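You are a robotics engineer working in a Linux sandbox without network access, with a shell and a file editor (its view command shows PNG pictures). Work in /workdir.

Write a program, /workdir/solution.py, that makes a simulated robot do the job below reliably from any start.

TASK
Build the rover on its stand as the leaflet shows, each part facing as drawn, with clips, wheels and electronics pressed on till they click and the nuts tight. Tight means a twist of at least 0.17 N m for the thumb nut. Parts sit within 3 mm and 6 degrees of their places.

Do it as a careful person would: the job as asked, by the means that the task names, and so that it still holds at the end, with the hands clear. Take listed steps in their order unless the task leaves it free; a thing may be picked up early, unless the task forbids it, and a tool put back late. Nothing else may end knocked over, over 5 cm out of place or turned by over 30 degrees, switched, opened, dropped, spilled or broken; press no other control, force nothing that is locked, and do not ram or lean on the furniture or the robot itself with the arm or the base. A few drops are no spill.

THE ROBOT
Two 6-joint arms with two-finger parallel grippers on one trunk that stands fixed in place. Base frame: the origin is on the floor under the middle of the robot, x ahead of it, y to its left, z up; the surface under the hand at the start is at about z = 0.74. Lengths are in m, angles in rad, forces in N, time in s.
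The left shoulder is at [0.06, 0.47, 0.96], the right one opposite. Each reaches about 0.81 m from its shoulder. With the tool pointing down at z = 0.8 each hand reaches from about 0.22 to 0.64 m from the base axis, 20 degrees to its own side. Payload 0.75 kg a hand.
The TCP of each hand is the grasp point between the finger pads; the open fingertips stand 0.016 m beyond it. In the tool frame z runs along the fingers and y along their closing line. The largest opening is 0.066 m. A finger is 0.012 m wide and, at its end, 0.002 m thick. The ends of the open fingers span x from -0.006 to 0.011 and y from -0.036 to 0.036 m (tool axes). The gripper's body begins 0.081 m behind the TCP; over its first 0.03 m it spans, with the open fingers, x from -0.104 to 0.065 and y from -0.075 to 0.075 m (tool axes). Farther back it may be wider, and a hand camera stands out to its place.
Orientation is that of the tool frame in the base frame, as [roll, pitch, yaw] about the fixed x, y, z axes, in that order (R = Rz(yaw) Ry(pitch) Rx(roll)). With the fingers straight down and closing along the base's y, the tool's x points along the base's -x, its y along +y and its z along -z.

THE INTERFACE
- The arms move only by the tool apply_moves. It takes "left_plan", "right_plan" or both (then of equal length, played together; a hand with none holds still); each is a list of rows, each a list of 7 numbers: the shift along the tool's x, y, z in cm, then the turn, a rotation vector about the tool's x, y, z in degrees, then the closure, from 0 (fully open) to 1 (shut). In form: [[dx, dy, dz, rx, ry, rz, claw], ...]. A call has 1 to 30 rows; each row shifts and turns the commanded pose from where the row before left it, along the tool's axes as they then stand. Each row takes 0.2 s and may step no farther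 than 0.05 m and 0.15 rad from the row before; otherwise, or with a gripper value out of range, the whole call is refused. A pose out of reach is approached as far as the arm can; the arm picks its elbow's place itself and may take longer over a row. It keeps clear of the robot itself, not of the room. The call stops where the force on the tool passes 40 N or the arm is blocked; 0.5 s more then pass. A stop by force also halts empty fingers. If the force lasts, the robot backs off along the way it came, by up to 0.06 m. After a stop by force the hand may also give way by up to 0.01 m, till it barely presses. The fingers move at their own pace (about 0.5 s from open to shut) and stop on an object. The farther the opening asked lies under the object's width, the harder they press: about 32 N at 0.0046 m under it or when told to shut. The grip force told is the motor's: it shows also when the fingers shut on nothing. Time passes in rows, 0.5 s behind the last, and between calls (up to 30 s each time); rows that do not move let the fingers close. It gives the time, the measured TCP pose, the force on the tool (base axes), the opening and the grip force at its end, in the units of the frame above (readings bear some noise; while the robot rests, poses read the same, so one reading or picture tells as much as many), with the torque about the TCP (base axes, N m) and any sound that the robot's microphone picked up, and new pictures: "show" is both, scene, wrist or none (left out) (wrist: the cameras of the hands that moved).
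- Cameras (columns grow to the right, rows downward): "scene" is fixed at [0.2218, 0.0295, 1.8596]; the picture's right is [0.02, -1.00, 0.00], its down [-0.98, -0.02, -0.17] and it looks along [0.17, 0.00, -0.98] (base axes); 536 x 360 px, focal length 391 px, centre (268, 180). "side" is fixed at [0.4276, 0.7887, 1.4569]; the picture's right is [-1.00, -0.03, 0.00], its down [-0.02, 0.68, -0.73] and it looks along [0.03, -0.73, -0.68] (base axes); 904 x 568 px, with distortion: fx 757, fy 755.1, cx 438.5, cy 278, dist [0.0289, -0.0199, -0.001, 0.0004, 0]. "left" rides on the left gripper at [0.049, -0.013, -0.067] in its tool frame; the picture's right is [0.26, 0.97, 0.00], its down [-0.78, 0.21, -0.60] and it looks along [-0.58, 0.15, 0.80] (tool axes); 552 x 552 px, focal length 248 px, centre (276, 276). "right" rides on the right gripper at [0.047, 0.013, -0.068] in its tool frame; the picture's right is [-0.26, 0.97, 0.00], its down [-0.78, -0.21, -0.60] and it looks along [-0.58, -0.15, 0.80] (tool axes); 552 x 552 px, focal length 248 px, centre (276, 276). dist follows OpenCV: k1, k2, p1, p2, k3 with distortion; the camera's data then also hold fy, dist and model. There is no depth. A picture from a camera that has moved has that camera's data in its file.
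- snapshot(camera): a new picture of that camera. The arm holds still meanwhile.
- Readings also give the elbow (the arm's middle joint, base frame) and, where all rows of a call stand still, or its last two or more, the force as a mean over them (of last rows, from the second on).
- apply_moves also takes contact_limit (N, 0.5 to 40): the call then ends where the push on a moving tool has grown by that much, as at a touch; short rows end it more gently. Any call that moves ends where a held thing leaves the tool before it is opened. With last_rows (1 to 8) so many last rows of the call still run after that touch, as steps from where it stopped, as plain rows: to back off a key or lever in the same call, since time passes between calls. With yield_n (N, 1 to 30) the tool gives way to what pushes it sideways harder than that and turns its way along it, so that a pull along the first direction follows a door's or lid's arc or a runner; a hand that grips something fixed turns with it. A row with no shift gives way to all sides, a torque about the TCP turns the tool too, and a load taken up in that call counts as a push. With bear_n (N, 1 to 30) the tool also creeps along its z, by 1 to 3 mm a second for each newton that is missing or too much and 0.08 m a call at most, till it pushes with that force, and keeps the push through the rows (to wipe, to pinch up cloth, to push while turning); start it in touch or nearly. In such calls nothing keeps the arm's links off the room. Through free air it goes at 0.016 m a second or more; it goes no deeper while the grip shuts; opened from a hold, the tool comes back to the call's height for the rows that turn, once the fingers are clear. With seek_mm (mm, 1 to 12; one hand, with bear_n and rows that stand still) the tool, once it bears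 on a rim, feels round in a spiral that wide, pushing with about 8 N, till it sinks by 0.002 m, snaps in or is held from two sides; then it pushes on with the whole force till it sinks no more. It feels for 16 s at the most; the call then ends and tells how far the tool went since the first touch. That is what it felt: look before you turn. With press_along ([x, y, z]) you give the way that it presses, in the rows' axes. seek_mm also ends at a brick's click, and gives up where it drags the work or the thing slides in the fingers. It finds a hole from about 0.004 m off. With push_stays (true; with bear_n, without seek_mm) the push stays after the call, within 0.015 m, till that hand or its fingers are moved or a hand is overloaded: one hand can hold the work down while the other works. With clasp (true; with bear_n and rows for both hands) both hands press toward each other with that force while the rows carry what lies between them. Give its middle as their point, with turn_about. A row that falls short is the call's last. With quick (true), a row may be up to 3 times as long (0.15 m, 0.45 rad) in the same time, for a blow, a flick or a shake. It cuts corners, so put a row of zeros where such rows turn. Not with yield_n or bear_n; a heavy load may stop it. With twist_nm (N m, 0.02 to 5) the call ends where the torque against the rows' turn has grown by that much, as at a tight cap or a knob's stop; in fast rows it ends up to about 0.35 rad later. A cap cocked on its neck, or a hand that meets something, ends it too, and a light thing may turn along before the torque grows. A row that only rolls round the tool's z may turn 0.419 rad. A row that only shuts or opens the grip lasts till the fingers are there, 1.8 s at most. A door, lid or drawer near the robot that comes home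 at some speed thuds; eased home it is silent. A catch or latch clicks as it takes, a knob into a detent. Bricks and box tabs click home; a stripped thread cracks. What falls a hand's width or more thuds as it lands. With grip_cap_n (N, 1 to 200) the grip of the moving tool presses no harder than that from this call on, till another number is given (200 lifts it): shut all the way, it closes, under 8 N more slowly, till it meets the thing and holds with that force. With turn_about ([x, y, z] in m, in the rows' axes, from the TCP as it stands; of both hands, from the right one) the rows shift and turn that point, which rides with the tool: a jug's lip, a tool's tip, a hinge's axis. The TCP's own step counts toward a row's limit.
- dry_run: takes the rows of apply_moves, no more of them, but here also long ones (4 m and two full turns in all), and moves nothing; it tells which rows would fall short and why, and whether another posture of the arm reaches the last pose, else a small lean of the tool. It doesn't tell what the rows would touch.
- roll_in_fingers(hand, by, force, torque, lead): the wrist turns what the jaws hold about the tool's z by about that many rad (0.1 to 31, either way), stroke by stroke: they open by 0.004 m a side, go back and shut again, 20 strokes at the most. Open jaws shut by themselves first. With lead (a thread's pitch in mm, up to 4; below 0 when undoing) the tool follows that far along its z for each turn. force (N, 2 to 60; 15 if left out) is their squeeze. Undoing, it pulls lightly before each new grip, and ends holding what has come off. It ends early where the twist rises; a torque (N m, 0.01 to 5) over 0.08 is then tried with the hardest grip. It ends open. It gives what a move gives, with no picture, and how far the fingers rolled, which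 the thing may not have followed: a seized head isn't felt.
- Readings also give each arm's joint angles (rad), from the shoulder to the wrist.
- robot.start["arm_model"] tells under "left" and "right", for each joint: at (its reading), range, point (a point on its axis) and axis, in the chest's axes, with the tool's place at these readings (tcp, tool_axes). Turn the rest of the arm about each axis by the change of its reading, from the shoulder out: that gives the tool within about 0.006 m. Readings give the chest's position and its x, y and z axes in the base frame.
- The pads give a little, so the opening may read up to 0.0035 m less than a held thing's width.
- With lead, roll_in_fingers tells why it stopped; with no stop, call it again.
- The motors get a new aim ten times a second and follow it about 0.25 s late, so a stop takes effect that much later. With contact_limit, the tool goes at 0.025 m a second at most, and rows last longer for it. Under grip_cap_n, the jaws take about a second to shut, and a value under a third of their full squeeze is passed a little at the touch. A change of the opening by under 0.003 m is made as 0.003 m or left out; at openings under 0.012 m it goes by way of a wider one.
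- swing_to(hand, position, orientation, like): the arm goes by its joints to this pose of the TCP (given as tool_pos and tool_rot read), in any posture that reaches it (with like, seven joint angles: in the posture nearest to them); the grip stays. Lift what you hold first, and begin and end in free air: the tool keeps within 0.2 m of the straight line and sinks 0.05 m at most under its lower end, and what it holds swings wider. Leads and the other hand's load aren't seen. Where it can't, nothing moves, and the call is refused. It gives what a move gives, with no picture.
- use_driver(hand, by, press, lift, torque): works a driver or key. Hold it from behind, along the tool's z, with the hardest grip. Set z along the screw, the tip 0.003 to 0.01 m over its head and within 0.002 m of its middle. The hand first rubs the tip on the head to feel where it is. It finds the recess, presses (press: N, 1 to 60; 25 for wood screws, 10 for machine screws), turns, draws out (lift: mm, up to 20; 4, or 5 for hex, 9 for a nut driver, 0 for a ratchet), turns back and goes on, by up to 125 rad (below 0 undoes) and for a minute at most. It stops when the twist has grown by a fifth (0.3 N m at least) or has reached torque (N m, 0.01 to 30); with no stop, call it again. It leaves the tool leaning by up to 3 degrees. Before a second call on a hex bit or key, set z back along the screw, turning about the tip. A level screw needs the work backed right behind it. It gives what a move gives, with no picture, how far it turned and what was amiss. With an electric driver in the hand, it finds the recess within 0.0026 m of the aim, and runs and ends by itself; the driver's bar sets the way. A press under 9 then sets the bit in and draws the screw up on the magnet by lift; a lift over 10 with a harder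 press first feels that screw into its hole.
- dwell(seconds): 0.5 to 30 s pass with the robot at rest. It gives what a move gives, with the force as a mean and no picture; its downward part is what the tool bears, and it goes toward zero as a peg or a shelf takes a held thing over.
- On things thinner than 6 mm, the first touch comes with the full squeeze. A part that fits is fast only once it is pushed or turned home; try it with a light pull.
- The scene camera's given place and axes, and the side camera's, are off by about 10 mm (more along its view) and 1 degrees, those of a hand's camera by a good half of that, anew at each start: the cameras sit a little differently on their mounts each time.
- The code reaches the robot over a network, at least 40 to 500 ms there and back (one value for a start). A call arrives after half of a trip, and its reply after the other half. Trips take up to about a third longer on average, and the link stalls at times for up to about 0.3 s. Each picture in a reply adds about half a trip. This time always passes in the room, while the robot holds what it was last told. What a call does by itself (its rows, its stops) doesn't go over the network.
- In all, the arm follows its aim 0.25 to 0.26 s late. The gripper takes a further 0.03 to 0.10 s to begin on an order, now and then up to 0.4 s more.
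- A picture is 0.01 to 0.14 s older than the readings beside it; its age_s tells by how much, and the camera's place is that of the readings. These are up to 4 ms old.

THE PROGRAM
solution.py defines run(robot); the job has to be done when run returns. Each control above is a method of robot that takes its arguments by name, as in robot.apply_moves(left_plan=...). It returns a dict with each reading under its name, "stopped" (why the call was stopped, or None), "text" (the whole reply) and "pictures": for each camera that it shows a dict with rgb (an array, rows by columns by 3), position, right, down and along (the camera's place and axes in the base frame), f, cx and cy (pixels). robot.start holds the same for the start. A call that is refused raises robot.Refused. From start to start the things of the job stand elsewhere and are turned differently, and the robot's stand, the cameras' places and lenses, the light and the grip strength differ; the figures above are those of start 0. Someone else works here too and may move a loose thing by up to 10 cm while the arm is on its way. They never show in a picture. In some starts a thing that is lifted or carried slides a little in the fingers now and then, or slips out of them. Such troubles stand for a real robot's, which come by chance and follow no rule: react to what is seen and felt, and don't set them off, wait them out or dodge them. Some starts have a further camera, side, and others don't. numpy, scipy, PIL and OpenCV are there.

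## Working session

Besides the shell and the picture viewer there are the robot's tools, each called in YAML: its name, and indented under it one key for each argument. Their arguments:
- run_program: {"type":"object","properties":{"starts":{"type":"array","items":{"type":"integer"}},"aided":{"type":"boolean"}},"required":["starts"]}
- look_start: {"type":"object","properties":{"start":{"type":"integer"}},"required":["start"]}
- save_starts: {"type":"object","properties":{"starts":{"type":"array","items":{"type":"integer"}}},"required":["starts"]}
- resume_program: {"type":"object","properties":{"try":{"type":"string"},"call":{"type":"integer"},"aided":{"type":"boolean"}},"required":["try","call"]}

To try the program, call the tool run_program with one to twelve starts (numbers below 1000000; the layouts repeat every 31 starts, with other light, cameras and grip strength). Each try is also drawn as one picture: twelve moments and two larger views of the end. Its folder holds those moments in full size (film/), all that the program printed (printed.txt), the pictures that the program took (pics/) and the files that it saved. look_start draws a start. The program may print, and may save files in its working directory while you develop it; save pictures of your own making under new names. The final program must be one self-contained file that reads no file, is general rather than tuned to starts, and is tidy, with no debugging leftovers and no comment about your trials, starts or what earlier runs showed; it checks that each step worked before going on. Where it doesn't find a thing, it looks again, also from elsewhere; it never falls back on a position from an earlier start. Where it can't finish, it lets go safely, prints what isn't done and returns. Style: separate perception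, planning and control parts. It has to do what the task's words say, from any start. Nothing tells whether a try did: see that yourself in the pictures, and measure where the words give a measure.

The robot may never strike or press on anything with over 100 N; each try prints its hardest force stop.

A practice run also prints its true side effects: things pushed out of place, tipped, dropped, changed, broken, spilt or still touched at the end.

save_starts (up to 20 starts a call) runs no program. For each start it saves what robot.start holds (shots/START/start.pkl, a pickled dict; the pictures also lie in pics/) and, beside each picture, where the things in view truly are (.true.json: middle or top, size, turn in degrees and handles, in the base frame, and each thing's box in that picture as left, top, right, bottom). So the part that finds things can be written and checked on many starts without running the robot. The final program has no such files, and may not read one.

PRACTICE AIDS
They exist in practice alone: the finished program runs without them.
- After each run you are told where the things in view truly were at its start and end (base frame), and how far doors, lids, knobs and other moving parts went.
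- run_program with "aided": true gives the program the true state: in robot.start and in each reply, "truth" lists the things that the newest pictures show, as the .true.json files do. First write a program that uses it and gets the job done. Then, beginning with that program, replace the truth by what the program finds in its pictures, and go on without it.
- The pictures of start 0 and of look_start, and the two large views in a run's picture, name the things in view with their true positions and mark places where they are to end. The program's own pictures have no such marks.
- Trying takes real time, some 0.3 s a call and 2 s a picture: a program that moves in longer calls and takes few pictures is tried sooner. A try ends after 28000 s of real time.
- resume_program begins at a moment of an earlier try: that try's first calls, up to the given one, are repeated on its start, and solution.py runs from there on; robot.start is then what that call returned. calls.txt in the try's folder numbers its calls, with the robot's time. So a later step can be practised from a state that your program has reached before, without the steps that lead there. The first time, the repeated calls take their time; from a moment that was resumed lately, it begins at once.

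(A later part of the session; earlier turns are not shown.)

```bash
cd /workdir && cat src/j_build.py
```

```text
class Builder(Handler):
    """Works through the leaflet."""

    def __init__(self, robot):
        super().__init__(robot)
        self.seats = [seat for step in assembly_steps() for seat in step]
        self.clearings, self.searches, self.prepared, self.retired = collections.Counter(), 0, False, False

    def host_pose(self, kind):
        """Where a host is, or where it will be."""
        seated = [part for part in self.world.of(kind) if not part.loose()]
        seat = next((seat for seat in self.seats if seat.kind is kind), None)
        return seated[0].T if seated else self.host_pose(seat.host) @ seat.T

    def goals(self, seats):
        return [Stop(self.host_pose(seat.host), seat) for seat in seats]

    def filled(self, seat):
        return any(part.seat is seat and part.fast for part in self.world.parts)

    def open_seats(self, kind):
        return [seat for seat in self.seats if seat.kind is kind and not self.filled(seat)]

    def holder(self):
        return next((arm for arm in self.arms if arm.held), None)

    def put_aside(self, part, keep_out=(), depth=0):
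        """Moves a part to a free place from which it can later go to its seat."""
        goals = self.goals(self.open_seats(part.kind))
        _, visits = plan_transfers(self.world, self.arms, part, goals, aside=True, keep_out=keep_out)
        if not visits:
            self.rescue(part, depth)
            raise Trouble(f"there was no way to put the {part.kind.name} aside")
        if self.make_way(part, visits[:2], keep_out, depth + 1):
            self.take(visits[0], part)
            self.park(visits[1])

    def rescue(self, part, depth=0):
        """Looks closely at a part for which there is no plan; if it is still there, fetches it to a better place."""
        self.search_around(part.middle(), part)
        visits = plan_fetch(self.world, self.arms, part) if part in self.world.parts and part.loose() else []
        if visits and self.make_way(part, visits, (), depth + 1):
            self.fetch(visits[0], part)

    def make_way(self, part, visits, keep_out=(), depth=0):
        """True if nothing is in the way of the visits; otherwise it puts one thing aside."""
        blockers = [blocker for visit in visits for blocker in visit.blockers if blocker is not part]
        if blockers and depth > 2:
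            raise Trouble("too many things are in the way")
        if blockers:
            self.put_aside(blockers[0], [*keep_out, *(thing for visit in visits for thing in visit.space(part.kind))], depth)
        return not blockers

    def endangered(self, part):
        """Whether a loose part lies where the rover is to be, or where it will be out of the hands' reach in its turn."""
        kinds, stand = [seat.kind for seat in self.seats], self.world.of(STAND)[0]
        earlier = self.seats[:kinds.index(part.kind)]
        if not earlier or norm(part.middle() - stand.middle()) > 260:
            return False
        if clearance(part.solid(), Thing(rover_shadow(len(earlier) >= kinds.index(WHEEL)), stand.T)) < 8:
            return True
        fixed = [thing for thing in self.world.obstacles() if thing.part is None or not thing.part.loose()]
        rover = [Thing(seat.kind.body, self.host_pose(seat.host) @ seat.T) for seat in earlier if not self.filled(seat)]
        return plan_pinch(self.arms, part, fixed + rover)[0] >= plan_pinch(self.arms, part, fixed)[0] + 4

    def clear_stand(self):
        """True if no loose part is endangered by the rover; otherwise it puts one aside, in four tries at most."""
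        for part in self.world.parts:
            if part.loose() and self.clearings[part] < 4:
                self.clearings[part] += 1
                if self.endangered(part):
                    self.put_aside(part)
                    return False
                self.clearings[part] = 4
        return True

    def choose(self, seat):
        """The part that is easiest to bring to a seat, and the visits for that. One that sits there amiss comes first."""
        if not self.candidates(seat):
            self.take_stock([seat.kind])
        best, goals = (np.inf, [], None), self.goals([seat])
        for part in sorted(self.candidates(seat), key=lambda part: part.middle()[1] * np.sign(seat.T[0, 3])):
            if best[0] > 2 * Transfers.TRANSFER:
                best = min(best, (*plan_transfers(self.world, self.arms, part, goals), part), key=lambda entry: entry[0])
        if not best[1]:
            for part in self.candidates(seat):
                self.rescue(part)
            raise Trouble(f"no {seat.kind.name} could be brought to its seat")
        return best[2], best[1]

    def candidates(self, seat):
        parts = self.world.of(seat.kind)
        return [part for part in parts if part.seat is seat] or [part for part in parts if part.loose()]

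    def put(self, visit):
        if visit.stop.seat:
            self.mount(visit)
        else:
            self.park(visit)

    def go_on_with(self, arm, seat):
        """Finds a new way for a part that is still in a hand."""
        load, due = arm.held, arm.held.kind is seat.kind
        goals = self.goals([seat] if due else self.open_seats(load.kind))
        visits = []
        if not load.absences and not arm.slipped():
            visits = plan_transfers(self.world, self.arms, load, goals, arm, load.refused or not due)[1]
        if visits and not visits[0].blockers:
            self.put(visits[0])
        else:
            self.unload(arm)

    def advance(self, seat):
        """Makes one transfer toward filling a seat."""
        if self.holder():
            return self.go_on_with(self.holder(), seat)
        self.update_map()
        for part in self.world.parts:
            if part.seat is seat and seat.fix in ("screw", "squeeze"):
                return self.screw(part) if seat.fix == "screw" else self.squeeze(part)
        if self.clear_stand():
            part, visits = self.choose(seat)
            if self.make_way(part, visits):
                if visits[1].stop.seat and part.kind in (CHASSIS, DECK) and part.loose():
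                    self.rehearse(visits[1])
                self.take(visits[0], part)
                self.put(visits[1])

    def recover(self):
        """Gets the empty hands clear after a trouble, and looks for a part that has left the fingers."""
        for arm in self.arms:
            if arm.lost:
                arm.relax()
            if arm.held:
                arm.set_opening(0)
            dropped = arm.held is not None and not arm.gripping()
            if dropped:
                arm.held = None
            if arm.held is None and arm.closure == 1:
                arm.set_opening(arm.opening + 10)
                arm.glide(pose(30 * EZ) @ arm.tool())
                arm.set_opening(max(arm.opening, 35))
            if dropped:
                self.search_around(apply(arm.tool(), PAD))

    def persist(self, step, done, patience):
        """Repeats a step till it has done its work, recovering from so many troubles. Returns whether it has."""
        troubled = False
        for _ in range(patience + 20):
            if done() or patience < 0:
                break
            try:
                if troubled:
                    self.recover()
                troubled = False
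                step()
            except (Trouble, self.robot.Refused) as trouble:
                print(f"Trouble: {trouble}")
                note("TROUBLE", trouble)  #D
                troubled, patience = True, patience - 1
            if not troubled: checkpoint(self)  #D
        return done()

    def fill(self, seat):
        return self.persist(lambda: self.advance(seat), lambda: self.filled(seat), 8)

    def prepare(self):
        """Calibrates the arms and maps the table. A nut may lie hidden under the deck till that is taken away."""
        if not self.world.sightings:
            self.searches += 1
            self.get_bearings(self.searches % 2 == 0)
        self.take_stock([*KIT, PEG_PLATE, SOCKET_BLOCK], (0, 1))
        self.take_stock(set(KIT) - {NUT}, (2,))
        self.prepared = True

    def retire(self):
        """Lays down what a hand still holds, and takes both hands away from the table."""
        self.recover()
        if self.holder():
            self.unload(self.holder())
        for arm in self.arms:
            self.go(arm, arm.home)
        self.retired = True

    def work(self):
        """Builds the rover as far as it can, and tells what is not done."""
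        if self.persist(self.prepare, lambda: self.prepared, 3):
            all(self.fill(seat) for seat in self.seats)
        self.persist(self.retire, lambda: self.retired, 2)
        undone = [seat.kind.name for seat in self.seats if not self.filled(seat)]
        print("Not done: " + ", ".join(undone) if undone else "The rover is built.")


def run(robot):
    Builder(robot).work()
```

```bash
cd /workdir && cat src/e_finder.py src/h_job.py
```

```text
# ======================================================================================
# Perception: finding things
# ======================================================================================

def placed(T, x, y, yaw):
    return pose((x, y, 0), rot(yaw * EZ)) @ T


def find_fixture(pictures, kind, xs, ys, yaws, others=()):
    """A large, upright thing at its likeliest place around the points of a grid, or None."""
    results, lying = [(0.1, None)], (kind.rests + kind.perches)[0]
    for picture in pictures:
        found = []
        for x, y in itertools.product(xs, ys):
            poses = [placed(lying, x, y, yaw * DEG) for yaw in yaws]
            found += match_poses(picture, kind.shape, poses, 0.6 * (xs[1] - xs[0]), others)[:1]
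        for _, T in sorted(found, key=lambda entry: -entry[0])[:5]:
            part = Part(kind, T)
            fit = Fit([(picture, part)], [Tie(part, (15, 15, 3), (DEG, DEG, 0.1))], others).run(6, 300)
            quality, length = fit.quality(part)
            results.append((quality * length / (length + 30), part))
    note("fixture", kind.name, np.sort([entry[0] for entry in results])[::-1][:4])  #D
    return max(results, key=lambda entry: entry[0])[1]


def find_leaflet(pictures):
    return find_fixture(pictures, LEAFLET, (580, 700, 820), range(-240, 241, 120), range(-28, 29, 4))


def find_stand(pictures, others):
    return find_fixture(pictures, STAND, (380, 480, 580), range(-200, 201, 100), range(-120, -59, 6), others)


def on_table(spots):
    return (np.abs(spots[..., 0] - 520) < 318) & (np.abs(spots[..., 1]) < 670)


def blobs(picture, mask, height, least, most):
    """Places over the table of the patches of a mask whose area, in square mm, lies in a range."""
    _, _, stats, middles = cv2.connectedComponentsWithStats(mask.astype(np.uint8))
    spots = picture.on_level(middles[1:], TABLE_Z + height)
    rays = spots - picture.T[:3, 3]
    depth = rays @ picture.T[:3, 2]
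    area = stats[1:, 4] * (depth / picture.f) ** 2 * depth / np.linalg.norm(rays, axis=1)
    return spots[(area > least) & (area < most) & on_table(spots)]


def follow_up(picture, part, reach, others):
    """Finds a known part in a picture whose camera is only roughly known, and moves the camera to suit."""
    poses = [spin(yaw * DEG * EZ, part.middle()) @ part.T for yaw in range(-9, 10, 3)]
    poses = [pose(unit(part.middle() - picture.T[:3, 3]) * depth) @ T for T in poses for depth in (-14, 0, 14)]
    first, results = picture.T, [(0.0, picture.T)]
    for _, T in match_poses(picture, part.shape, poses, reach, level=False)[:3]:
        picture.T = part.T @ inv(T) @ first
        fit = Fit([(picture, part)], [Tie(picture, 15, 4 * DEG)], others).run(10, 400)
        results.append((fit.quality(part)[0], picture.T))
    quality, picture.T = max(results, key=lambda entry: entry[0])
    return quality


def spoked_side(wheel, picture):
    """Above 0 if a picture shows the wheel's dark cut-outs on its +x side, or none on the other one; 1 is a clear sight."""
    a, votes = np.arange(48) * np.pi / 24, 0.0
    for side in SIDES:
        ring = apply(wheel.T, along("x", 15.8 * np.cos(a), 15.8 * np.sin(a), 12.8 * side))
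        to_eye, uv = picture.T[:3, 3] - ring.mean(0), picture.project(ring)
        facing = side * wheel.T[:3, 0] @ unit(to_eye)
        if facing > 0.25 and picture.shows(uv).all():
            colours = picture.sample(uv[None])[0]
            yellow = colours[:, :2].mean(1) - colours[:, 2]
            ripple = abs(yellow @ np.exp(6j * a)) / (np.abs(yellow).sum() + 0.1)
            votes += side * min(facing / 0.4, 1) * np.clip(ripple / 0.1 - 1.2, -1, 1) * (np.percentile(yellow, 65) > 0.12)
            note("spoked side", side, round(facing, 2), round(ripple, 2), round(np.percentile(yellow, 65), 2), round(votes, 2))  #D
    return votes


def lying_spacer(pictures, spot):
    """How clearly pictures show a spacer lying near a place, by the bright streak along its top, and that part."""
    offsets, best = np.indices((101, 101)).T - 50, (-np.inf, None)
    points = np.dstack([spot[:2] + offsets, np.full((101, 101), TABLE_Z + 11.5)])
    shown = np.array([picture.shows(picture.project(points)) for picture in pictures])
    levels = np.array([np.log(picture.sample(picture.project(points)).min(-1) + 0.1) for picture in pictures])
    level = ((levels * shown).sum(0) / (shown.sum(0) + 1e-6)).astype(np.float32)
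    for yaw in range(0, 180, 3):
        turned = cv2.warpAffine(level, cv2.getRotationMatrix2D((50, 50), yaw, 1), (101, 101), borderMode=cv2.BORDER_REPLICATE)
        strip = cv2.blur(turned, (9, 3))
        streak = strip - np.maximum(np.roll(strip, 6, 0), np.roll(strip, -6, 0))
        inside = np.array([np.roll(streak, shift, 1) for shift in (-16, -8, 0, 8, 16)])
        beyond = np.maximum(np.roll(streak, 27, 1), np.roll(streak, -27, 1))
        score = ((inside.min(0) + inside.mean(0)) / 2 - np.maximum(beyond, 0))[36:65, 36:65]
        if score.max() > best[0]:
            v, u = np.unravel_index(score.argmax(), score.shape)
            best = (score.max(), pose([*spot[:2], 0], rot(yaw * DEG * EZ)) @ pose((u - 14, v - 14, TABLE_Z + 6), rot(np.pi / 2 * EY)))
    return best[0], Part(SPACER, best[1])


class Finder:
    """Finds loose parts in a set of wrist pictures: patches of colour suggest places, models confirm them."""

    def __init__(self, world, pictures):
        self.world, self.pictures = world, pictures
        self.masks = {picture: self.classify(picture) for picture in pictures}

    @staticmethod
    def classify(picture):
        """A bit for each material that a pixel may show. Metal: all that stands out; hole: small, enclosed dark spots."""
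        colours = picture.levels / picture.SCALE
        likely = likeness(colours, picture.glare) > 0.35
        likely[..., MATERIAL["black"]] &= on_table(picture.on_level(np.indices(picture.size).T, TABLE_Z))
        level = np.clip(colours.min(-1) * 128, 0, 255).astype(np.uint8)
        around = cv2.medianBlur(level, 25).astype(np.float32)
        odd = (np.abs(level - around) > 0.11 * around + 2).astype(np.uint8)
        likely[..., MATERIAL["metal"]] = cv2.morphologyEx(odd, cv2.MORPH_CLOSE, np.ones((5, 5), np.uint8))
        grey, rims = colours.mean(-1), []
        for a in np.arange(12) * np.pi / 6:
            spoke = cv2.line(np.zeros((13, 13), np.uint8), (6, 6), (round(6 + 6 * np.cos(a)), round(6 + 6 * np.sin(a))), 1)
            rims.append(cv2.dilate(grey, spoke))
        rim = np.min(rims, axis=0)
        likely[..., MATERIAL["hole"]] = (grey < 0.8 * rim) & (rim > 0.7)
        return (likely @ (1 << np.arange(len(MATERIALS)))).astype(np.uint16)

    def unexplained(self, picture, material):
        parts = [part for part in self.world.parts if material in ("wood", "metal") or part.kind not in HOLDERS + [STAND]]
        free = (picture.hidden | picture.cover(parts, 2)) == 0
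        return free & (self.masks[picture] >> MATERIAL[material] & 1 > 0)

    def seeds(self, kind):
        """Places where several pictures show a patch that could be of this kind, the likeliest first."""
        seeds = []
        for material, least, most, height in kind.clues:
            spots = np.vstack([blobs(picture, self.unexplained(picture, material), height, least, most)
                               for picture in self.pictures])
            radius, worth = (7, 2) if material == "hole" else (8 + 0.4 * kind.shape.radius, 1)
            while len(spots):
                near = np.linalg.norm(spots[:, None] - spots, axis=-1) < radius
                group = near[near.sum(1).argmax()]
                seeds.append((1 + worth * (int(group.sum()) - 1), np.median(spots[group], axis=0)))
                spots = spots[~group]
        return sorted(seeds, key=lambda seed: -seed[0])

    def best_views(self, part, count):
        """The pictures that show a part largest and least hidden."""
        worth = []
        for picture in self.pictures:
            seen, eye = picture.share_seen(part), picture.T[:3, 3]
            if seen > 0.3:
                points = apply(part.T, part.shape.points[::len(part.shape.points) // 12])
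                hits = cast([other for other in self.world.parts if other is not part], eye, unit(points - eye))[0]
                seen *= (hits > np.linalg.norm(points - eye, axis=1)).mean()
                worth.append((seen ** 2 / norm(part.middle() - eye), picture))
        worth.sort(key=lambda entry: -entry[0])
        return [picture for value, picture in worth[:count] if value > 0.25 * worth[0][0]]

    def trial(self, kind, T, views, reach, most, leaning=False):
        """The quality and the part that come of fitting a pose to some views, keeping its lean or not."""
        part = Part(kind, T)
        tie = Tie(part, 5, 15 * DEG) if leaning else self.tie(part)
        fit = Fit([(view, part) for view in views], [tie], self.world.parts).run(reach, most)
        return self.rating(fit, part) - 0.07 * leaning, part

    def guesses(self, kind, spot, views, tumbled):
        """The few poses near a place that suit the views best."""
        poses = [placed(T, *spot[:2], 0) for T in kind.stances(tumbled) if kind is not SPACER or abs(T[2, 2]) > 0.5]
        guesses = []
        for picture in views[:2]:
            ranked = match_poses(picture, kind.shape, poses, 8 + 0.22 * kind.shape.radius, self.world.parts)
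            for _, T in distinct(kind, ranked, 4):
                quality, part = self.trial(kind, T, views[:3], 12 if kind is DECK else 5, 130, tumbled)
                guesses.append((quality, part.T))
        return [T for _, T in distinct(kind, sorted(guesses, key=lambda entry: -entry[0]), 3)]

    def examine(self, kind, spot):
        """The quality and the part that best explain a place."""
        views = self.best_views(Part(kind, placed(kind.stances()[0], *spot[:2], 0)), 5)
        guesses = self.guesses(kind, spot, views, False)
        results = [(0.0, None)] + [self.trial(kind, T, views, 3, 400) for T in guesses]
        best = max(entry[0] for entry in results)
        if kind in KIT and 0.15 < best < 0.45:
            results += [self.trial(kind, T, views, 9, 400, True) for T in guesses]
        if kind in self.world.disturbed and kind is not SPACER and best < 0.6:
            results += [self.trial(kind, T, views, 6, 400, True) for T in self.guesses(kind, spot, views, True)]
        if kind is SPACER and views:
            streak, part = lying_spacer(views, spot)
            fit = Fit([(view, part) for view in views], [Tie(part, (1, 1, 0.3), (0.01, 0.01, 0.02))], self.world.parts).run(3, 400)
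            results.append((self.rating(fit, part) + streak - 0.15, part))
        note("examine", kind.name, spot, len(views), np.array([r[0] for r in results[1:]]))  #D
        return max(results, key=lambda entry: entry[0])

    @staticmethod
    def tie(part):
        if part.kind is DECK:
            return Tie(part, (5, 5, 6), (5 * DEG, 5 * DEG, 0.1))
        return Tie(part, (4, 4, 2 if part.kind is SPACER else 0.7), (0.7 * DEG, 0.7 * DEG, 0.15))

    @staticmethod
    def rating(fit, part):
        quality, length = fit.quality(part)
        return quality * length / (length + 40)

    def behind_leaflet(self, part):
        """Whether what seems to be a part can only be a drawing."""
        x, y, z = apply(inv(self.world.of(LEAFLET)[0].T), part.middle())
        return abs(y) < 210 and x > z * np.tan(LEAFLET_LEAN) - 4

    def find(self, kind, count):
        """Adds up to so many parts of a kind to the map."""
        found, seeds = [], self.seeds(kind)
        for support, spot in seeds[:count + (2 if kind in HOLDERS else int(900 / kind.shape.radius))]:
            sure = [entry for entry in found if entry[0] > 0.5]
            if len(sure) >= count and (kind not in (BATTERY, BOARD) or support < 0.5 * sure[0][1]):
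                break
            if any(norm((part.middle() - spot)[:2]) < 0.8 * kind.shape.radius for _, _, part in found):
                continue
            quality, part = self.examine(kind, spot)
            if quality > 0.4 and not self.behind_leaflet(part):
                found.append((quality, support, part))
        added = []
        for quality, _, part in sorted(found, key=lambda entry: -entry[0]):
            if len(added) < count and Room(self.world.obstacles(clutter=False)).around(part.solid()) > -3:
                note("found", kind.name, round(quality, 2), part.middle())  #D
                added.append(part)
                self.world.add(part)
        return added

    def tighten(self, parts=None, reach=4):
        """Lets all pictures correct the map and the calibrations."""
        self.world.sightings = [s for s in self.world.sightings if not any(s.reading is p.reading for p in self.pictures)]
        for picture in self.pictures:
            picture.place()
            self.world.register(picture, reach, parts, reach / 3)
        self.world.adjust()
        for picture in self.pictures:
            picture.place()


def distinct(kind, ranked, count):
    """The first few ranked poses that differ from each other."""
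    chosen = []
    for score, T in ranked:
        misses = [gap(kind.nearest(T, other), other) for _, other in chosen]
        if all(norm(miss[:3]) > 4 or norm(miss[3:]) > 25 * DEG for miss in misses):
            chosen.append((score, T))
        if len(chosen) == count:
            break
    return chosen


# ======================================================================================
# The job
# ======================================================================================

class Station:
    """Both arms and their map: looking and getting about."""

    def __init__(self, robot):
        self.robot = robot
        self.arms = [Arm(robot, hand) for hand in HANDS]
        self.world, self.surveys = World([arm.calibration for arm in self.arms]), 0

    def router(self, arm):
        return Router(arm.chain, arm.bodies(), Room(self.world.obstacles()))

    def go(self, arm, q, **options):
        """Takes an arm to a posture by a free way, after sending the other one home. A hemmed-in hand steps aside first."""
        for other in self.arms:
            if other is not arm and np.abs(other.posture() - other.home).max() > 0.2 and q is not arm.home:
                self.go(other, other.home)
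        router = self.router(arm)
        legs = router.route(arm.posture(), q)
        if legs is None and router.headroom(arm.tool(), 0 * EZ) < 3:
            arm.glide(pose(router.sidestep(arm.tool())) @ arm.tool())
            legs = router.route(arm.posture(), q)
        if legs is None:
            raise Trouble("no free way")
        if not arm.travel(legs, **options):
            raise Trouble("the arm was stopped on its way")

    def view(self, arm, target, distance, direction=-EZ, roll=None):
        """A picture of a point from about that far and that direction, or None if there is no such place."""
        router = self.router(arm)
        for way in (distance, max(distance, 190)):
            for q in viewpoints(arm.chain, arm.calibration.mount(), target, way, direction, arm.posture(), roll)[:60]:
                if router.margin([q], 25) >= 25:
                    self.go(arm, q, still=2, show="wrist")
                    return arm.picture()
        return None

    def look(self, arm, focus=None, thorough=False):
        """Updates what the hand holds and where the arm is from a new picture. Returns it and the parts' qualities."""
        picture = arm.picture()
        if arm.held:
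            arm.held.absences = (arm.held.absences + 1) * (arm.held.follow(picture, self.world.parts) < 0.22)
            if arm.held.absences: note_look(self, arm, picture, focus); note("LOAD UNSEEN")  #D
            if arm.slipped() or arm.held.absences > 1:
                raise Trouble(f"the {arm.held.kind.name} has slipped")
        qualities = self.world.observe(picture, focus, thorough)
        note_look(self, arm, picture, focus)  #D
        return picture, qualities

    def overview(self, by_hand):
        """Pictures of the whole table, from the fixed cameras or from high up with the hands' ones."""
        if by_hand:
            views = [self.view(arm, np.array([520, 0, TABLE_Z]), 480, unit(0.45 * EX - EZ)) for arm in self.arms]
            return [picture for picture in views if picture]
        for arm in self.arms:
            arm.swing(arm.home)
        cameras = [name for name in ("scene", "side") if name in self.robot.start["pictures"]]
        return [Picture(self.robot.snapshot(camera=name)["pictures"][name]) for name in cameras]

    def get_bearings(self, by_hand):
        """Finds the leaflet and the stand, and calibrates both arms on the stand."""
        pictures = self.overview(by_hand)
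        leaflet = self.world.of(LEAFLET)[0] if self.world.of(LEAFLET) else find_leaflet(pictures)
        stand = leaflet and find_stand(pictures, [leaflet])
        if not stand:
            raise Trouble("the leaflet and the stand are not to be seen")
        note("leaflet", leaflet.T[:3, 3], "stand", stand.T[:3, 3])  #D
        self.world.parts = [leaflet, stand]
        self.world.table = np.vstack([stand.middle(), apply(leaflet.T, [(0, -200, 0), (0, 200, 0)])])
        for arm in self.arms:
            outward = unit((stand.middle() - arm.chain.shoulder) * [1, 1, 0])
            aside = np.cross(EZ, outward)
            views = [(260, 0.3, 0, 0), (230, 0.4, 0.5, 1.3), (230, 0.4, -0.5, -1.3), (230, 1.0, 0, 0), (220, 0.7, 0, 2.6)]
            pictures = [self.view(arm, stand.middle(), distance, unit(out * outward + side * aside - EZ), roll)
                        for distance, out, side, roll in views]
            pictures = [picture for picture in pictures if picture]
            arm.calibration.find_fingers(pictures)
            for picture in pictures:
                picture.screen()
                quality = follow_up(picture, stand, 80, [leaflet])
                note("stand view", round(quality, 2), gap(picture.T, arm.calibration.camera(picture.reading)))  #D
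                if quality > 0.4:
                    self.world.register(picture, 2, [stand])
                    self.world.adjust(5)
            if sum(sighting.calibration is arm.calibration for sighting in self.world.sightings) < 2:
                self.world.sightings = []
                raise Trouble("the stand is not where it seemed to be")

    def survey(self, round_number):
        """Pictures of the whole table; later rounds look from nearer and from other sides, and never from the same places."""
        xs, ys, distance = ((290, 450, 600, 720), (70, 270, 470), 290)
        if round_number:
            xs, ys, distance = ((270, 400, 530, 660), (30 + 40 * round_number, 220, 380, 540), 215)
        pictures, shift = [], rot(2.4 * self.surveys * EZ) @ EX * 45 * (self.surveys > 2)
        self.surveys += 1
        for arm in self.arms[::-1]:
            side = np.sign(arm.chain.shoulder[1])
            for row, y in enumerate(ys):
                for x in xs[::(-1) ** row]:
                    direction = unit([0.35 * bool(round_number), (0, 0.35, -0.35)[round_number] * side, -1])
                    pictures.append(self.view(arm, shift + [x, y * side, TABLE_Z], distance, direction))
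        return [picture for picture in pictures if picture]

    def missing(self):
        """How many parts and holders of each kind are not on the map, the large ones first."""
        counts = {kind: KIT.get(kind, 1) - len(self.world.of(kind)) - sum(arm.holds(kind) for arm in self.arms)
                  for kind in sorted([*KIT, *HOLDERS], key=lambda kind: -kind.shape.radius)}
        return {kind: count for kind, count in counts.items() if count > 0}

    def take_stock(self, needed, rounds=(0, 1, 2)):
        """Looks over the table till all parts of the needed kinds are on the map."""
        for round_number in rounds:
            if not set(needed) & set(self.missing()):
                return
            finder = Finder(self.world, self.survey(round_number))
            finder.tighten(reach=6)
            for kind, count in self.missing().items():
                if finder.find(kind, count) and kind in (CHASSIS, DECK, MOTOR):
                    finder.tighten()
            finder.tighten()

    def nearest_arm(self, point):
        return min(self.arms, key=lambda arm: norm(point - arm.chain.shoulder) + 500 * bool(arm.held))

    def search_around(self, spot, doubted=None):
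        """Looks around a place from several sides, and enters what is missing from the map there.

        A doubted part stays on the map only if two of the pictures show it.
        """
        arm, target = self.nearest_arm(spot), np.array([*spot[:2], TABLE_Z])
        outward = unit((target - arm.chain.shoulder) * [1, 1, 0])
        shifts = [70 * rot(a * DEG * EZ) @ outward for a in (0, 120, 240)]
        pictures = [self.view(arm, target + shift, 225, unit(0.45 * outward - shift / 200 - EZ)) for shift in shifts]
        finder = Finder(self.world, [picture for picture in pictures + [self.view(arm, target, 180)] if picture])
        finder.tighten()
        readings = [sighting.reading for sighting in self.world.sightings if sighting.part is doubted]
        if doubted and sum(picture.reading is reading for picture in finder.pictures for reading in readings) < 2:
            self.world.remove(doubted)
        for kind, count in self.missing().items():
            finder.find(kind, count)
        finder.tighten()

    def check_sides(self, wheel):
        """Looks at a wheel's sides till it is clear which one has the spokes."""
        near, votes = self.nearest_arm(wheel.middle()), 0.0
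        sides = sorted((k * wheel.T[:3, 0] * [1, 1, 0] for k in SIDES), key=lambda side: side @ (near.chain.shoulder - wheel.middle()))
        for arm, side in itertools.product(sorted(self.arms, key=lambda arm: arm is not near), sides):
            picture = abs(votes) < 0.9 and self.view(arm, wheel.middle(), 180, unit(side - EZ))
            if picture and self.world.observe(picture, wheel, True).get(wheel, 0) > 0.4:
                votes += spoked_side(wheel, picture)
        if votes < 0:
            self.world.moved(wheel, wheel.T @ spin(np.pi * EZ))
        wheel.checked = True

    def update_map(self):
        """Finds again the parts that are not fast and that pictures no longer show in their places. Checks loose wheels."""
        for part in list(self.world.parts):
            if part.kind in KIT and not part.fast and part.absences >= 3:
                self.search_around(part.middle(), part)
        for wheel in self.world.of(WHEEL):
            if wheel.loose() and not wheel.checked:
                self.check_sides(wheel)
```

```bash
cd /workdir && cat src/i_handling.py
```

```text
class Fitting:
    """A held part on its way into a seat."""

    def __init__(self, visit, host):
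        self.arm, self.load, self.seat, self.host = visit.arm, visit.arm.held, visit.stop.seat, host
        self.within = inv(host.T) @ self.load.kind.nearest(host.T @ self.seat.T, visit.T @ self.load.T)
        self.way = host.T[:3, :3] @ self.seat.way
        self.tips, self.planned = apply(inv(self.within) @ self.seat.T, self.seat.tips), visit.T

    def tip(self):
        """The middle of the points that touch first, in the tool's frame."""
        return apply(self.load.T, self.tips.mean(0))

    def aim(self, short, aside=0, turn=0.0):
        """The tool's pose with the part so far short of home, shifted aside and turned about its way."""
        home = self.host.T @ self.within
        return pose(aside - self.way * short) @ spin(turn * self.way, apply(home, self.tips.mean(0))) @ home @ inv(self.load.T)

    def onward(self, start, distance):
        """The tool's pose, turned as at a start, with the tips so much farther along their way than they are now."""
        return pose(apply(self.arm.tool(), self.tip()) + self.way * distance - apply(start, self.tip())) @ start

    def push(self, force):
        return force * self.host.T[:3, :3] @ (self.seat.way + self.seat.lean)

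    def strayed(self):
        """Whether the part has shifted so much in the fingers that the hand would leave its planned way."""
        miss = gap(self.planned @ pose(PAD), self.aim(0) @ pose(PAD))
        return norm(miss[:3]) > 9 or norm(miss[3:]) > 12 * DEG

    def misses(self):
        return apply(self.host.T @ self.within, self.tips) - apply(self.arm.tool() @ self.load.T, self.tips)

    def short(self):
        """How far the hindmost tip is from home."""
        return (self.misses() @ self.way).max()

    def aside(self):
        miss = self.misses().mean(0)
        return self.way * (self.way @ miss) - miss


class Handler(Station):
    """Takes parts up and puts them down or into their seats."""

    def pinpoint(self, picture, part):
        """Makes sure that a part is where the map has it, or finds it close by."""
        poses = [spin(angle * DEG * EZ, part.middle()) @ part.T for angle in (0, -12, 12)]
        others = [other for other in self.world.parts if other is not part]
        results = []
        for T in [part.T] + [T for _, T in match_poses(picture, part.shape, poses, 12, others)[:2]]:
            trial = Part(part.kind, T)
            fit = Fit([(picture, trial)], [Finder.tie(trial)], others).run(6, 400)
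            results.append((fit.quality(trial)[0] + 0.05 * (T is part.T), trial.T))
        quality, T = max(results, key=lambda entry: entry[0])
        shift = np.abs(apply(T, part.shape.corners) - apply(part.kind.nearest(part.T, T), part.shape.corners)).max()
        note("pinpoint", part.kind.name, round(quality, 2), round(shift, 1))  #D
        if quality < 0.35:
            part.absences = 9
            raise Trouble(f"the {part.kind.name} is not where it was")
        if shift > 2.5:
            self.world.moved(part, T)

    def close_on(self, visit, part, narrowest, widest):
        """Brings the open fingers around a part and shuts them. They have to stop between two openings."""
        arm, grip = visit.arm, inv(part.T) @ visit.T
        arm.set_opening(visit.grasp.opening)
        self.go(arm, straight(arm.chain, visit.T, 40 * EZ)[-1], still=2, show="wrist")
        picture = arm.picture()
        self.pinpoint(picture, part)
        self.world.observe(picture, part, True)
        note_look(self, arm, picture, part)  #D
        arm.close_in(part.T @ grip, PAD, -EZ, [16], show="wrist")
        self.look(arm, part)
        arm.reach_in(part.T @ grip, [10, 4, 0])
        arm.set_opening(0, show="wrist")
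        if not narrowest < arm.opening < widest:
            arm.failures.append(arm.tool())
            arm.set_opening(visit.grasp.opening)
            arm.glide(pose(visit.stop.out) @ arm.tool())
            part.absences = 9
            raise Trouble(f"the {part.kind.name} is not properly between the fingers")

    def lift(self, visit, part, grip):
        """Makes a pinched part the hand's load and raises it, after drawing it out from under the rover if need be."""
        arm = visit.arm
        self.world.remove(part)
        arm.held = Load(part.kind, inv(arm.tool()) @ part.T, grip, arm.opening + 1)
        arm.held.refused = visit.grasp.cost >= CARRY_ONLY
        arm.held.settle(arm.picture(), self.world.parts)
        rover = Room([other.solid() for other in self.world.parts if other.seat or other.kind is STAND])
        if part.seat is None and Router(arm.chain, arm.bodies()[1:], rover).headroom(arm.tool(), 0 * EZ) < 3:
            arm.glide(pose(self.router(arm).sidestep(arm.tool())) @ arm.tool())
        arm.glide(pose(1.2 * visit.stop.out) @ arm.tool(), show="wrist")
        self.look(arm)

    def take(self, visit, part):
        grasp = visit.grasp
        square = inv(part.T) @ part.kind.nearest(part.T, visit.T @ inv(grasp.T)) @ grasp.T
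        widest = max(width for _, axis, width, _ in part.kind.pinches if abs(axis @ grasp.T[:3, 1]) > 0.9 and width < grasp.opening)
        self.close_on(visit, part, grasp.width - 5.5, widest + 2.5)
        self.lift(visit, part, square)

    def fetch(self, visit, part):
        """Catches a part however it lies, and lays it down where the hands get at it well."""
        grip = inv(part.T) @ visit.T
        self.close_on(visit, part, 2.5, OPENING)
        self.lift(visit, part, grip)
        self.unload(visit.arm)

    def let_go(self, arm, opening, seat=None, levels=None):
        """Opens the fingers and lifts the hand. Returns the part that it leaves."""
        arm.relax()
        part = Part(arm.held.kind, arm.tool() @ arm.held.T, seat, levels)
        arm.set_opening(opening)
        arm.held = None
        self.world.parts.append(part)
        arm.glide(pose(35 * EZ) @ arm.tool(), show="wrist")
        return part

    def park(self, visit):
        arm = visit.arm
        goal = arm.held.kind.nearest(visit.stop.T, visit.T @ arm.held.T)
        self.go(arm, straight(arm.chain, goal @ inv(arm.held.T), 18 * EZ)[-1], still=2, show="wrist")
        self.look(arm)
        arm.close_in(goal @ inv(arm.held.T), PAD, -EZ, [6])
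        arm.glide(pose(-2 * EZ) @ goal @ inv(arm.held.T))
        part = self.let_go(arm, visit.grasp.opening)
        part.T = part.kind.settled(part.T)
        picture = arm.picture()
        self.pinpoint(picture, part)
        self.world.observe(picture, part, True)
        note_look(self, arm, picture, part)  #D

    def rehearse(self, visit):
        """Looks at a host with the empty hand, from where a large load will hide it."""
        arm, seat = visit.arm, visit.stop.seat
        arm.set_opening(visit.grasp.opening)
        self.go(arm, straight(arm.chain, visit.T, (seat.depth + 8) * EZ)[-1], still=2, show="wrist")
        self.look(arm, self.world.of(seat.host)[0], True)

    def unload(self, arm):
        """Lays a load down as it hangs in the fingers, and looks how it came to lie."""
        T = plan_unloading(self.world, arm)
        if T is None:
            raise Trouble(f"there is no room to lay the {arm.held.kind.name} down")
        self.go(arm, arm.chain.solve(pose(20 * EZ) @ T))
        arm.close_in(T, PAD, -EZ, [10, 4, 0])
        part = self.let_go(arm, arm.opening + 12)
        self.world.remove(part)
        self.search_around(part.middle())

    def gauge(self, fitting):
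        """Looks how far the held part is from home. One that tips the rover by a shallow seat's rim has not got in at all."""
        picture = self.look(fitting.arm, fitting.host)[0]
        if fitting.seat.kind in (BATTERY, MOTOR) and self.world.tipped(picture):
            return fitting.seat.depth
        return fitting.short()

    def enter(self, fitting, aside, turn):
        """Nears a seat and feels whether the held part goes in."""
        arm, depth, rim, way = fitting.arm, fitting.seat.depth, fitting.seat.rim, fitting.way
        arm.close_in(fitting.aim(depth, aside, turn), fitting.tip(), way, [11, 7], show="wrist")
        self.look(arm, fitting.host)
        self.check_pose(fitting)
        arm.close_in(fitting.aim(depth, aside, turn), fitting.tip(), way, [4.5, 2])
        note("before", fitting.misses().mean(0), gap(arm.tool(), fitting.aim(depth))[3:] / DEG)  #D
        if fitting.seat.fix == "squeeze":
            arm.glide(fitting.aim(rim - 3, aside, turn), step=1.5, push=fitting.push(1.5), show="wrist")
        else:
            arm.glide(fitting.aim(rim - 7, aside, turn), step=2.5, show="wrist")
        short = self.gauge(fitting)
        note("probe", aside, round(turn / DEG, 1), fitting.misses().mean(0), fitting.misses() @ way, arm.force)  #D
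        return short < rim - (1.2 if fitting.seat.fix == "squeeze" else 2.3)

    @staticmethod
    def check_pose(fitting):
        if fitting.strayed():
            raise Trouble(f"the {fitting.seat.kind.name} has shifted in the fingers")

    def slide(self, fitting):
        """Moves a part that has entered its seat on, as far as it goes without force. Returns whether that is home.

        A wheel goes by short steps and a light push, as a long step that is held up would tip the rover.
        """
        arm, seat, start = fitting.arm, fitting.seat, fitting.aim(0)
        end = seat.slack - 2 if seat.fix == "screw" else 1.5 if seat.fix == "squeeze" else 0
        stride, push = (3, fitting.push(1.5)) if seat.fix == "squeeze" else (12, None)
        short, before = fitting.short(), np.inf
        while end + 1 < short < before - stride / 6 and norm(fitting.aside()) < 4.5 and not arm.clicked():
            arm.glide(fitting.onward(start, min(stride, short - end + 3)), step=stride / 4, push=push, show="wrist")
            short, before = self.gauge(fitting), short
            note("advance", fitting.misses().mean(0), fitting.misses() @ fitting.way, arm.force)  #D
        return short < seat.slack

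    def press(self, fitting):
        """Pushes harder and harder till the part clicks or something gives way."""
        arm, seat = fitting.arm, fitting.seat
        arm.aim, rest, start = arm.reading, arm.posture(), apply(arm.tool(), PAD)
        for force in (6, 9, 12, 16, 20, 25):
            if arm.clicked() or norm(apply(arm.tool(), PAD) - start) > seat.slack + 2:
                break
            arm.follow([rest], 2, push=fitting.push(force))
            note("push", force, arm.force, apply(arm.tool(), PAD) - start)  #D

    def back_out(self, fitting):
        """Draws the held part straight out of its seat."""
        arm = fitting.arm
        arm.glide(pose(fitting.way * min(fitting.short() - fitting.seat.depth - 16, 0)) @ arm.tool(), show="wrist")

    def insert(self, fitting):
        """Brings a held part home in its seat, trying places around the likeliest one."""
        arm, seat, presses = fitting.arm, fitting.seat, 0
        for aside, turn in search_pattern(fitting.way, norm(np.ptp(fitting.tips, axis=0)), 1.5 if seat.kind is WHEEL else 0.9):
            if self.enter(fitting, aside, turn) and self.slide(fitting):
                if seat.fix != "click":
                    return
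                self.press(fitting)
                presses += 1
            if seat.fix in ("click", "squeeze") and arm.clicked():
                return
            if presses == 2:
                break
            self.back_out(fitting)
            self.look(arm, fitting.host, True)
        arm.held.refused = True
        arm.failures.append(fitting.planned)
        raise Trouble(f"the {seat.kind.name} does not go home in its seat")

    def misfit(self, part, pictures):
        """How well pictures show a part near its seat, its pose, and how far off that is as a share of what is allowed."""
        host, others = self.world.of(part.seat.host)[0], [other for other in self.world.parts if other is not part]
        home, results = part.kind.nearest(host.T @ part.seat.T, part.T), []
        for T, reach, favour in ((home, 3, 0.05), (part.T, 8, 0)):
            trial = Part(part.kind, T)
            fit = Fit([(picture, trial) for picture in pictures], [Tie(trial, reach / 2, reach * 0.6 * DEG)], others).run(reach, 400)
            results.append((fit.quality(trial)[0] + favour, trial.T))
        quality, T = max(results, key=lambda entry: entry[0])
        miss = gap(home, part.kind.nearest(T, home))
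        note("misfit", part.kind.name, len(pictures), round(quality, 2), miss * [1, 1, 1, 57, 57, 57])  #D
        return quality, T, max(norm(miss[:3]) / 3, norm(miss[3:]) / (6 * DEG))

    def confirm(self, arm, part, caught):
        """Makes sure that a part that was let go sits in its seat; in doubt it looks from two more sides.

        caught: whether it was heard or felt to take hold, so that only clear pictures can tell otherwise.
        """
        host = self.world.of(part.seat.host)[0]
        pictures = [self.look(arm, host, True)[0]]
        quality, T, share = self.misfit(part, pictures)
        if quality < 0.42 or share > 0.7:
            outward = unit((part.middle() - arm.chain.shoulder) * [1, 1, 0])
            for side in SIDES:
                picture = self.view(arm, part.middle(), 140, unit(0.5 * outward + 0.6 * side * np.cross(EZ, outward) - EZ))
                if picture:
                    self.world.observe(picture, host, True)
                    note_look(self, arm, picture, host)  #D
                    pictures.append(picture)
            quality, T, share = self.misfit(part, pictures)
        if quality < (0.15 if caught else 0.33):
            self.world.remove(part)
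            self.search_around(part.middle())
            raise Trouble(f"the {part.kind.name} is not in its seat")
        if share > (1.6 if caught else 1) and quality > 0.33:
            part.levels = [T]
            self.world.moved(part, T)
            raise Trouble(f"the {part.kind.name} sits askew")

    def mount(self, visit):
        arm, seat, host = visit.arm, visit.stop.seat, self.world.of(visit.stop.seat.host)[0]
        fitting, arm.sounds = Fitting(visit, host), ""
        self.check_pose(fitting)
        self.go(arm, straight(arm.chain, fitting.aim(seat.depth + 12), 10 * EZ)[-1], still=2, show="wrist")
        self.look(arm, host, True)
        self.check_pose(fitting)
        try:
            self.insert(fitting)
        except Trouble:
            if arm.gripping() and not arm.clicked():
                arm.relax()
                self.back_out(fitting)
                raise
        note("seated", fitting.misses().mean(0))  #D
        part = self.let_go(arm, visit.grasp.opening, seat, [host.T @ seat.T])
        if seat.fix in ("screw", "squeeze"):
            self.look(arm, host, True)
        else:
            self.confirm(arm, part, arm.clicked())
            part.fast = seat.fix == "drop" or arm.clicked()

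    def overhang(self, arm, wheel):
        """How much farther than usual a wheel, which may droop, stands out on its shaft."""
        host, others = self.world.of(CHASSIS)[0], [other for other in self.world.parts if other is not wheel]
        picture, results = self.look(arm, host)[0], []
        home = host.T @ wheel.seat.T
        for out, droop in ((2, 0), (6, 0), (10, 0), (6, 16), (10, 12), (10, 24)):
            trial = Part(WHEEL, home @ pose(out * EX, rot(droop * DEG * EY)))
            fit = Fit([(picture, trial)], [Tie(trial, 3, 6 * DEG)], others).run(8, 400)
            results.append((fit.quality(trial)[0], apply(inv(home) @ trial.T, WHEEL.body.corners)[:, 0].max() - 17))
        quality, overhang = max(results)
        note("overhang", round(quality, 2), round(overhang, 1))  #D
        if quality < 0.35:
            self.confirm(arm, wheel, False)
            raise Trouble("the wheel is hard to make out")
        return max(overhang, 0)

    def squeeze(self, wheel):
        """Presses a wheel home by pinching it together with its motor, which leaves the rover at rest."""
        host = self.world.of(wheel.seat.host)[0]
        home = Part(WHEEL, host.T @ wheel.seat.T)
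        visits = plan_pinch(self.arms, home, self.world.obstacles(), WHEEL_AND_MOTOR)[1]
        if not visits:
            raise Trouble("no hand can press the wheel on")
        arm, grip = visits[0].arm, inv(host.T) @ visits[0].T
        arm.set_opening(OPENING)
        self.go(arm, straight(arm.chain, host.T @ grip, 45 * EZ)[-1], still=2, show="wrist")
        outward = pose(self.overhang(arm, wheel) * home.T[:3, 0])
        arm.close_in(outward @ host.T @ grip, PAD, -EZ, [40, 28, 17], show="wrist")
        self.look(arm, host)
        arm.reach_in(host.T @ grip, [16, 10, 4, 0])
        note("at squeeze", apply(host.T @ grip, PAD) - apply(arm.tool(), PAD), arm.hand, round(angle_between(grip[:3, 2], -EZ) / DEG))  #D
        arm.sounds = ""
        arm.set_opening(0)
        note("squeezed", apply(host.T @ grip, PAD) - apply(arm.tool(), PAD), arm.opening)  #D
        clicked, flush = arm.clicked(), 47 < arm.opening < 50
        arm.set_opening(OPENING)
        arm.glide(pose(45 * EZ) @ arm.tool(), show="wrist")
        self.confirm(arm, wheel, clicked)
        if not clicked and not flush:
            raise Trouble("the wheel does not click")
        wheel.fast = True

    def regrip(self, arm, nut, height, path):
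        """Takes the open fingers along a path over a nut on its post, and shuts them on it at the end."""
        arm.glide(*(pose((height + 11) * EZ) @ nut.T @ tool for tool in path), step=5, turn=0.15, show="wrist")
        self.look(arm, nut)
        arm.reach_in(pose(height * EZ) @ nut.T @ path[-1], [8, 5, 2.5, 0] if arm.lost else [4, 0])
        arm.set_opening(0)
        if abs(arm.opening - 22.6) > 2.5:
            raise Trouble("the thumb nut is not properly between the fingers")

    def screw(self, nut):
        """Turns a nut down its post till the twist rises, tightens it, and feels once more that it holds."""
        arm, stroke = plan_stroke(self.world, self.arms, nut)
        if arm is None:
            raise Trouble("no hand can turn the thumb nut")
        arm.set_opening(32)
        self.go(arm, straight(arm.chain, nut.T @ stroke[0], 25 * EZ)[-1], still=2, show="wrist")
        self.look(arm, nut, True)
        arm.close_in(nut.T @ stroke[0], PAD, -EZ, [19])
        stage, at = 0, 0
        while stage < 3:
            if nut.turned > 1.6 * THREAD_TURN:
                raise Trouble("the thumb nut does not get tight")
            height = max(THREAD_TURN - nut.turned, 0) * THREAD_LEAD + (nut.levels[0] - nut.T)[2, 3] - 0.5
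            self.regrip(arm, nut, height, stroke[at::-1])
            poses = pose((height - 1) * EZ) @ nut.T @ stroke[1:]
            stalled = arm.wind(poses[:5], TIGHT_TWIST) if stage == 1 else arm.wind(poses, SEATED_TWIST)
            at = int(np.argmin([norm(gap(nut.T @ tool, arm.tool())[3:]) for tool in stroke]))
            nut.turned += at * STROKE_STEP
            stage = stage + 1 if stage == 1 or stalled and nut.turned > 0.8 * THREAD_TURN else 0
            note("turn", round(nut.turned, 1), stalled, stage, at, apply(pose(height * EZ) @ nut.T @ stroke[at], PAD) - apply(arm.tool(), PAD), round(arm.opening, 1), [(t['yaw'], t['centre'][2]) for t in arm.reply.get('truth', []) if 'nut' in t['name'] and norm(t['centre'][:2] - nut.T[:2, 3] / 1000) < 0.02])  #D
            arm.set_opening(32)
        arm.glide(pose(30 * EZ) @ arm.tool(), show="wrist")
        self.look(arm, nut)
        self.confirm(arm, nut, True)
        nut.fast = True
```

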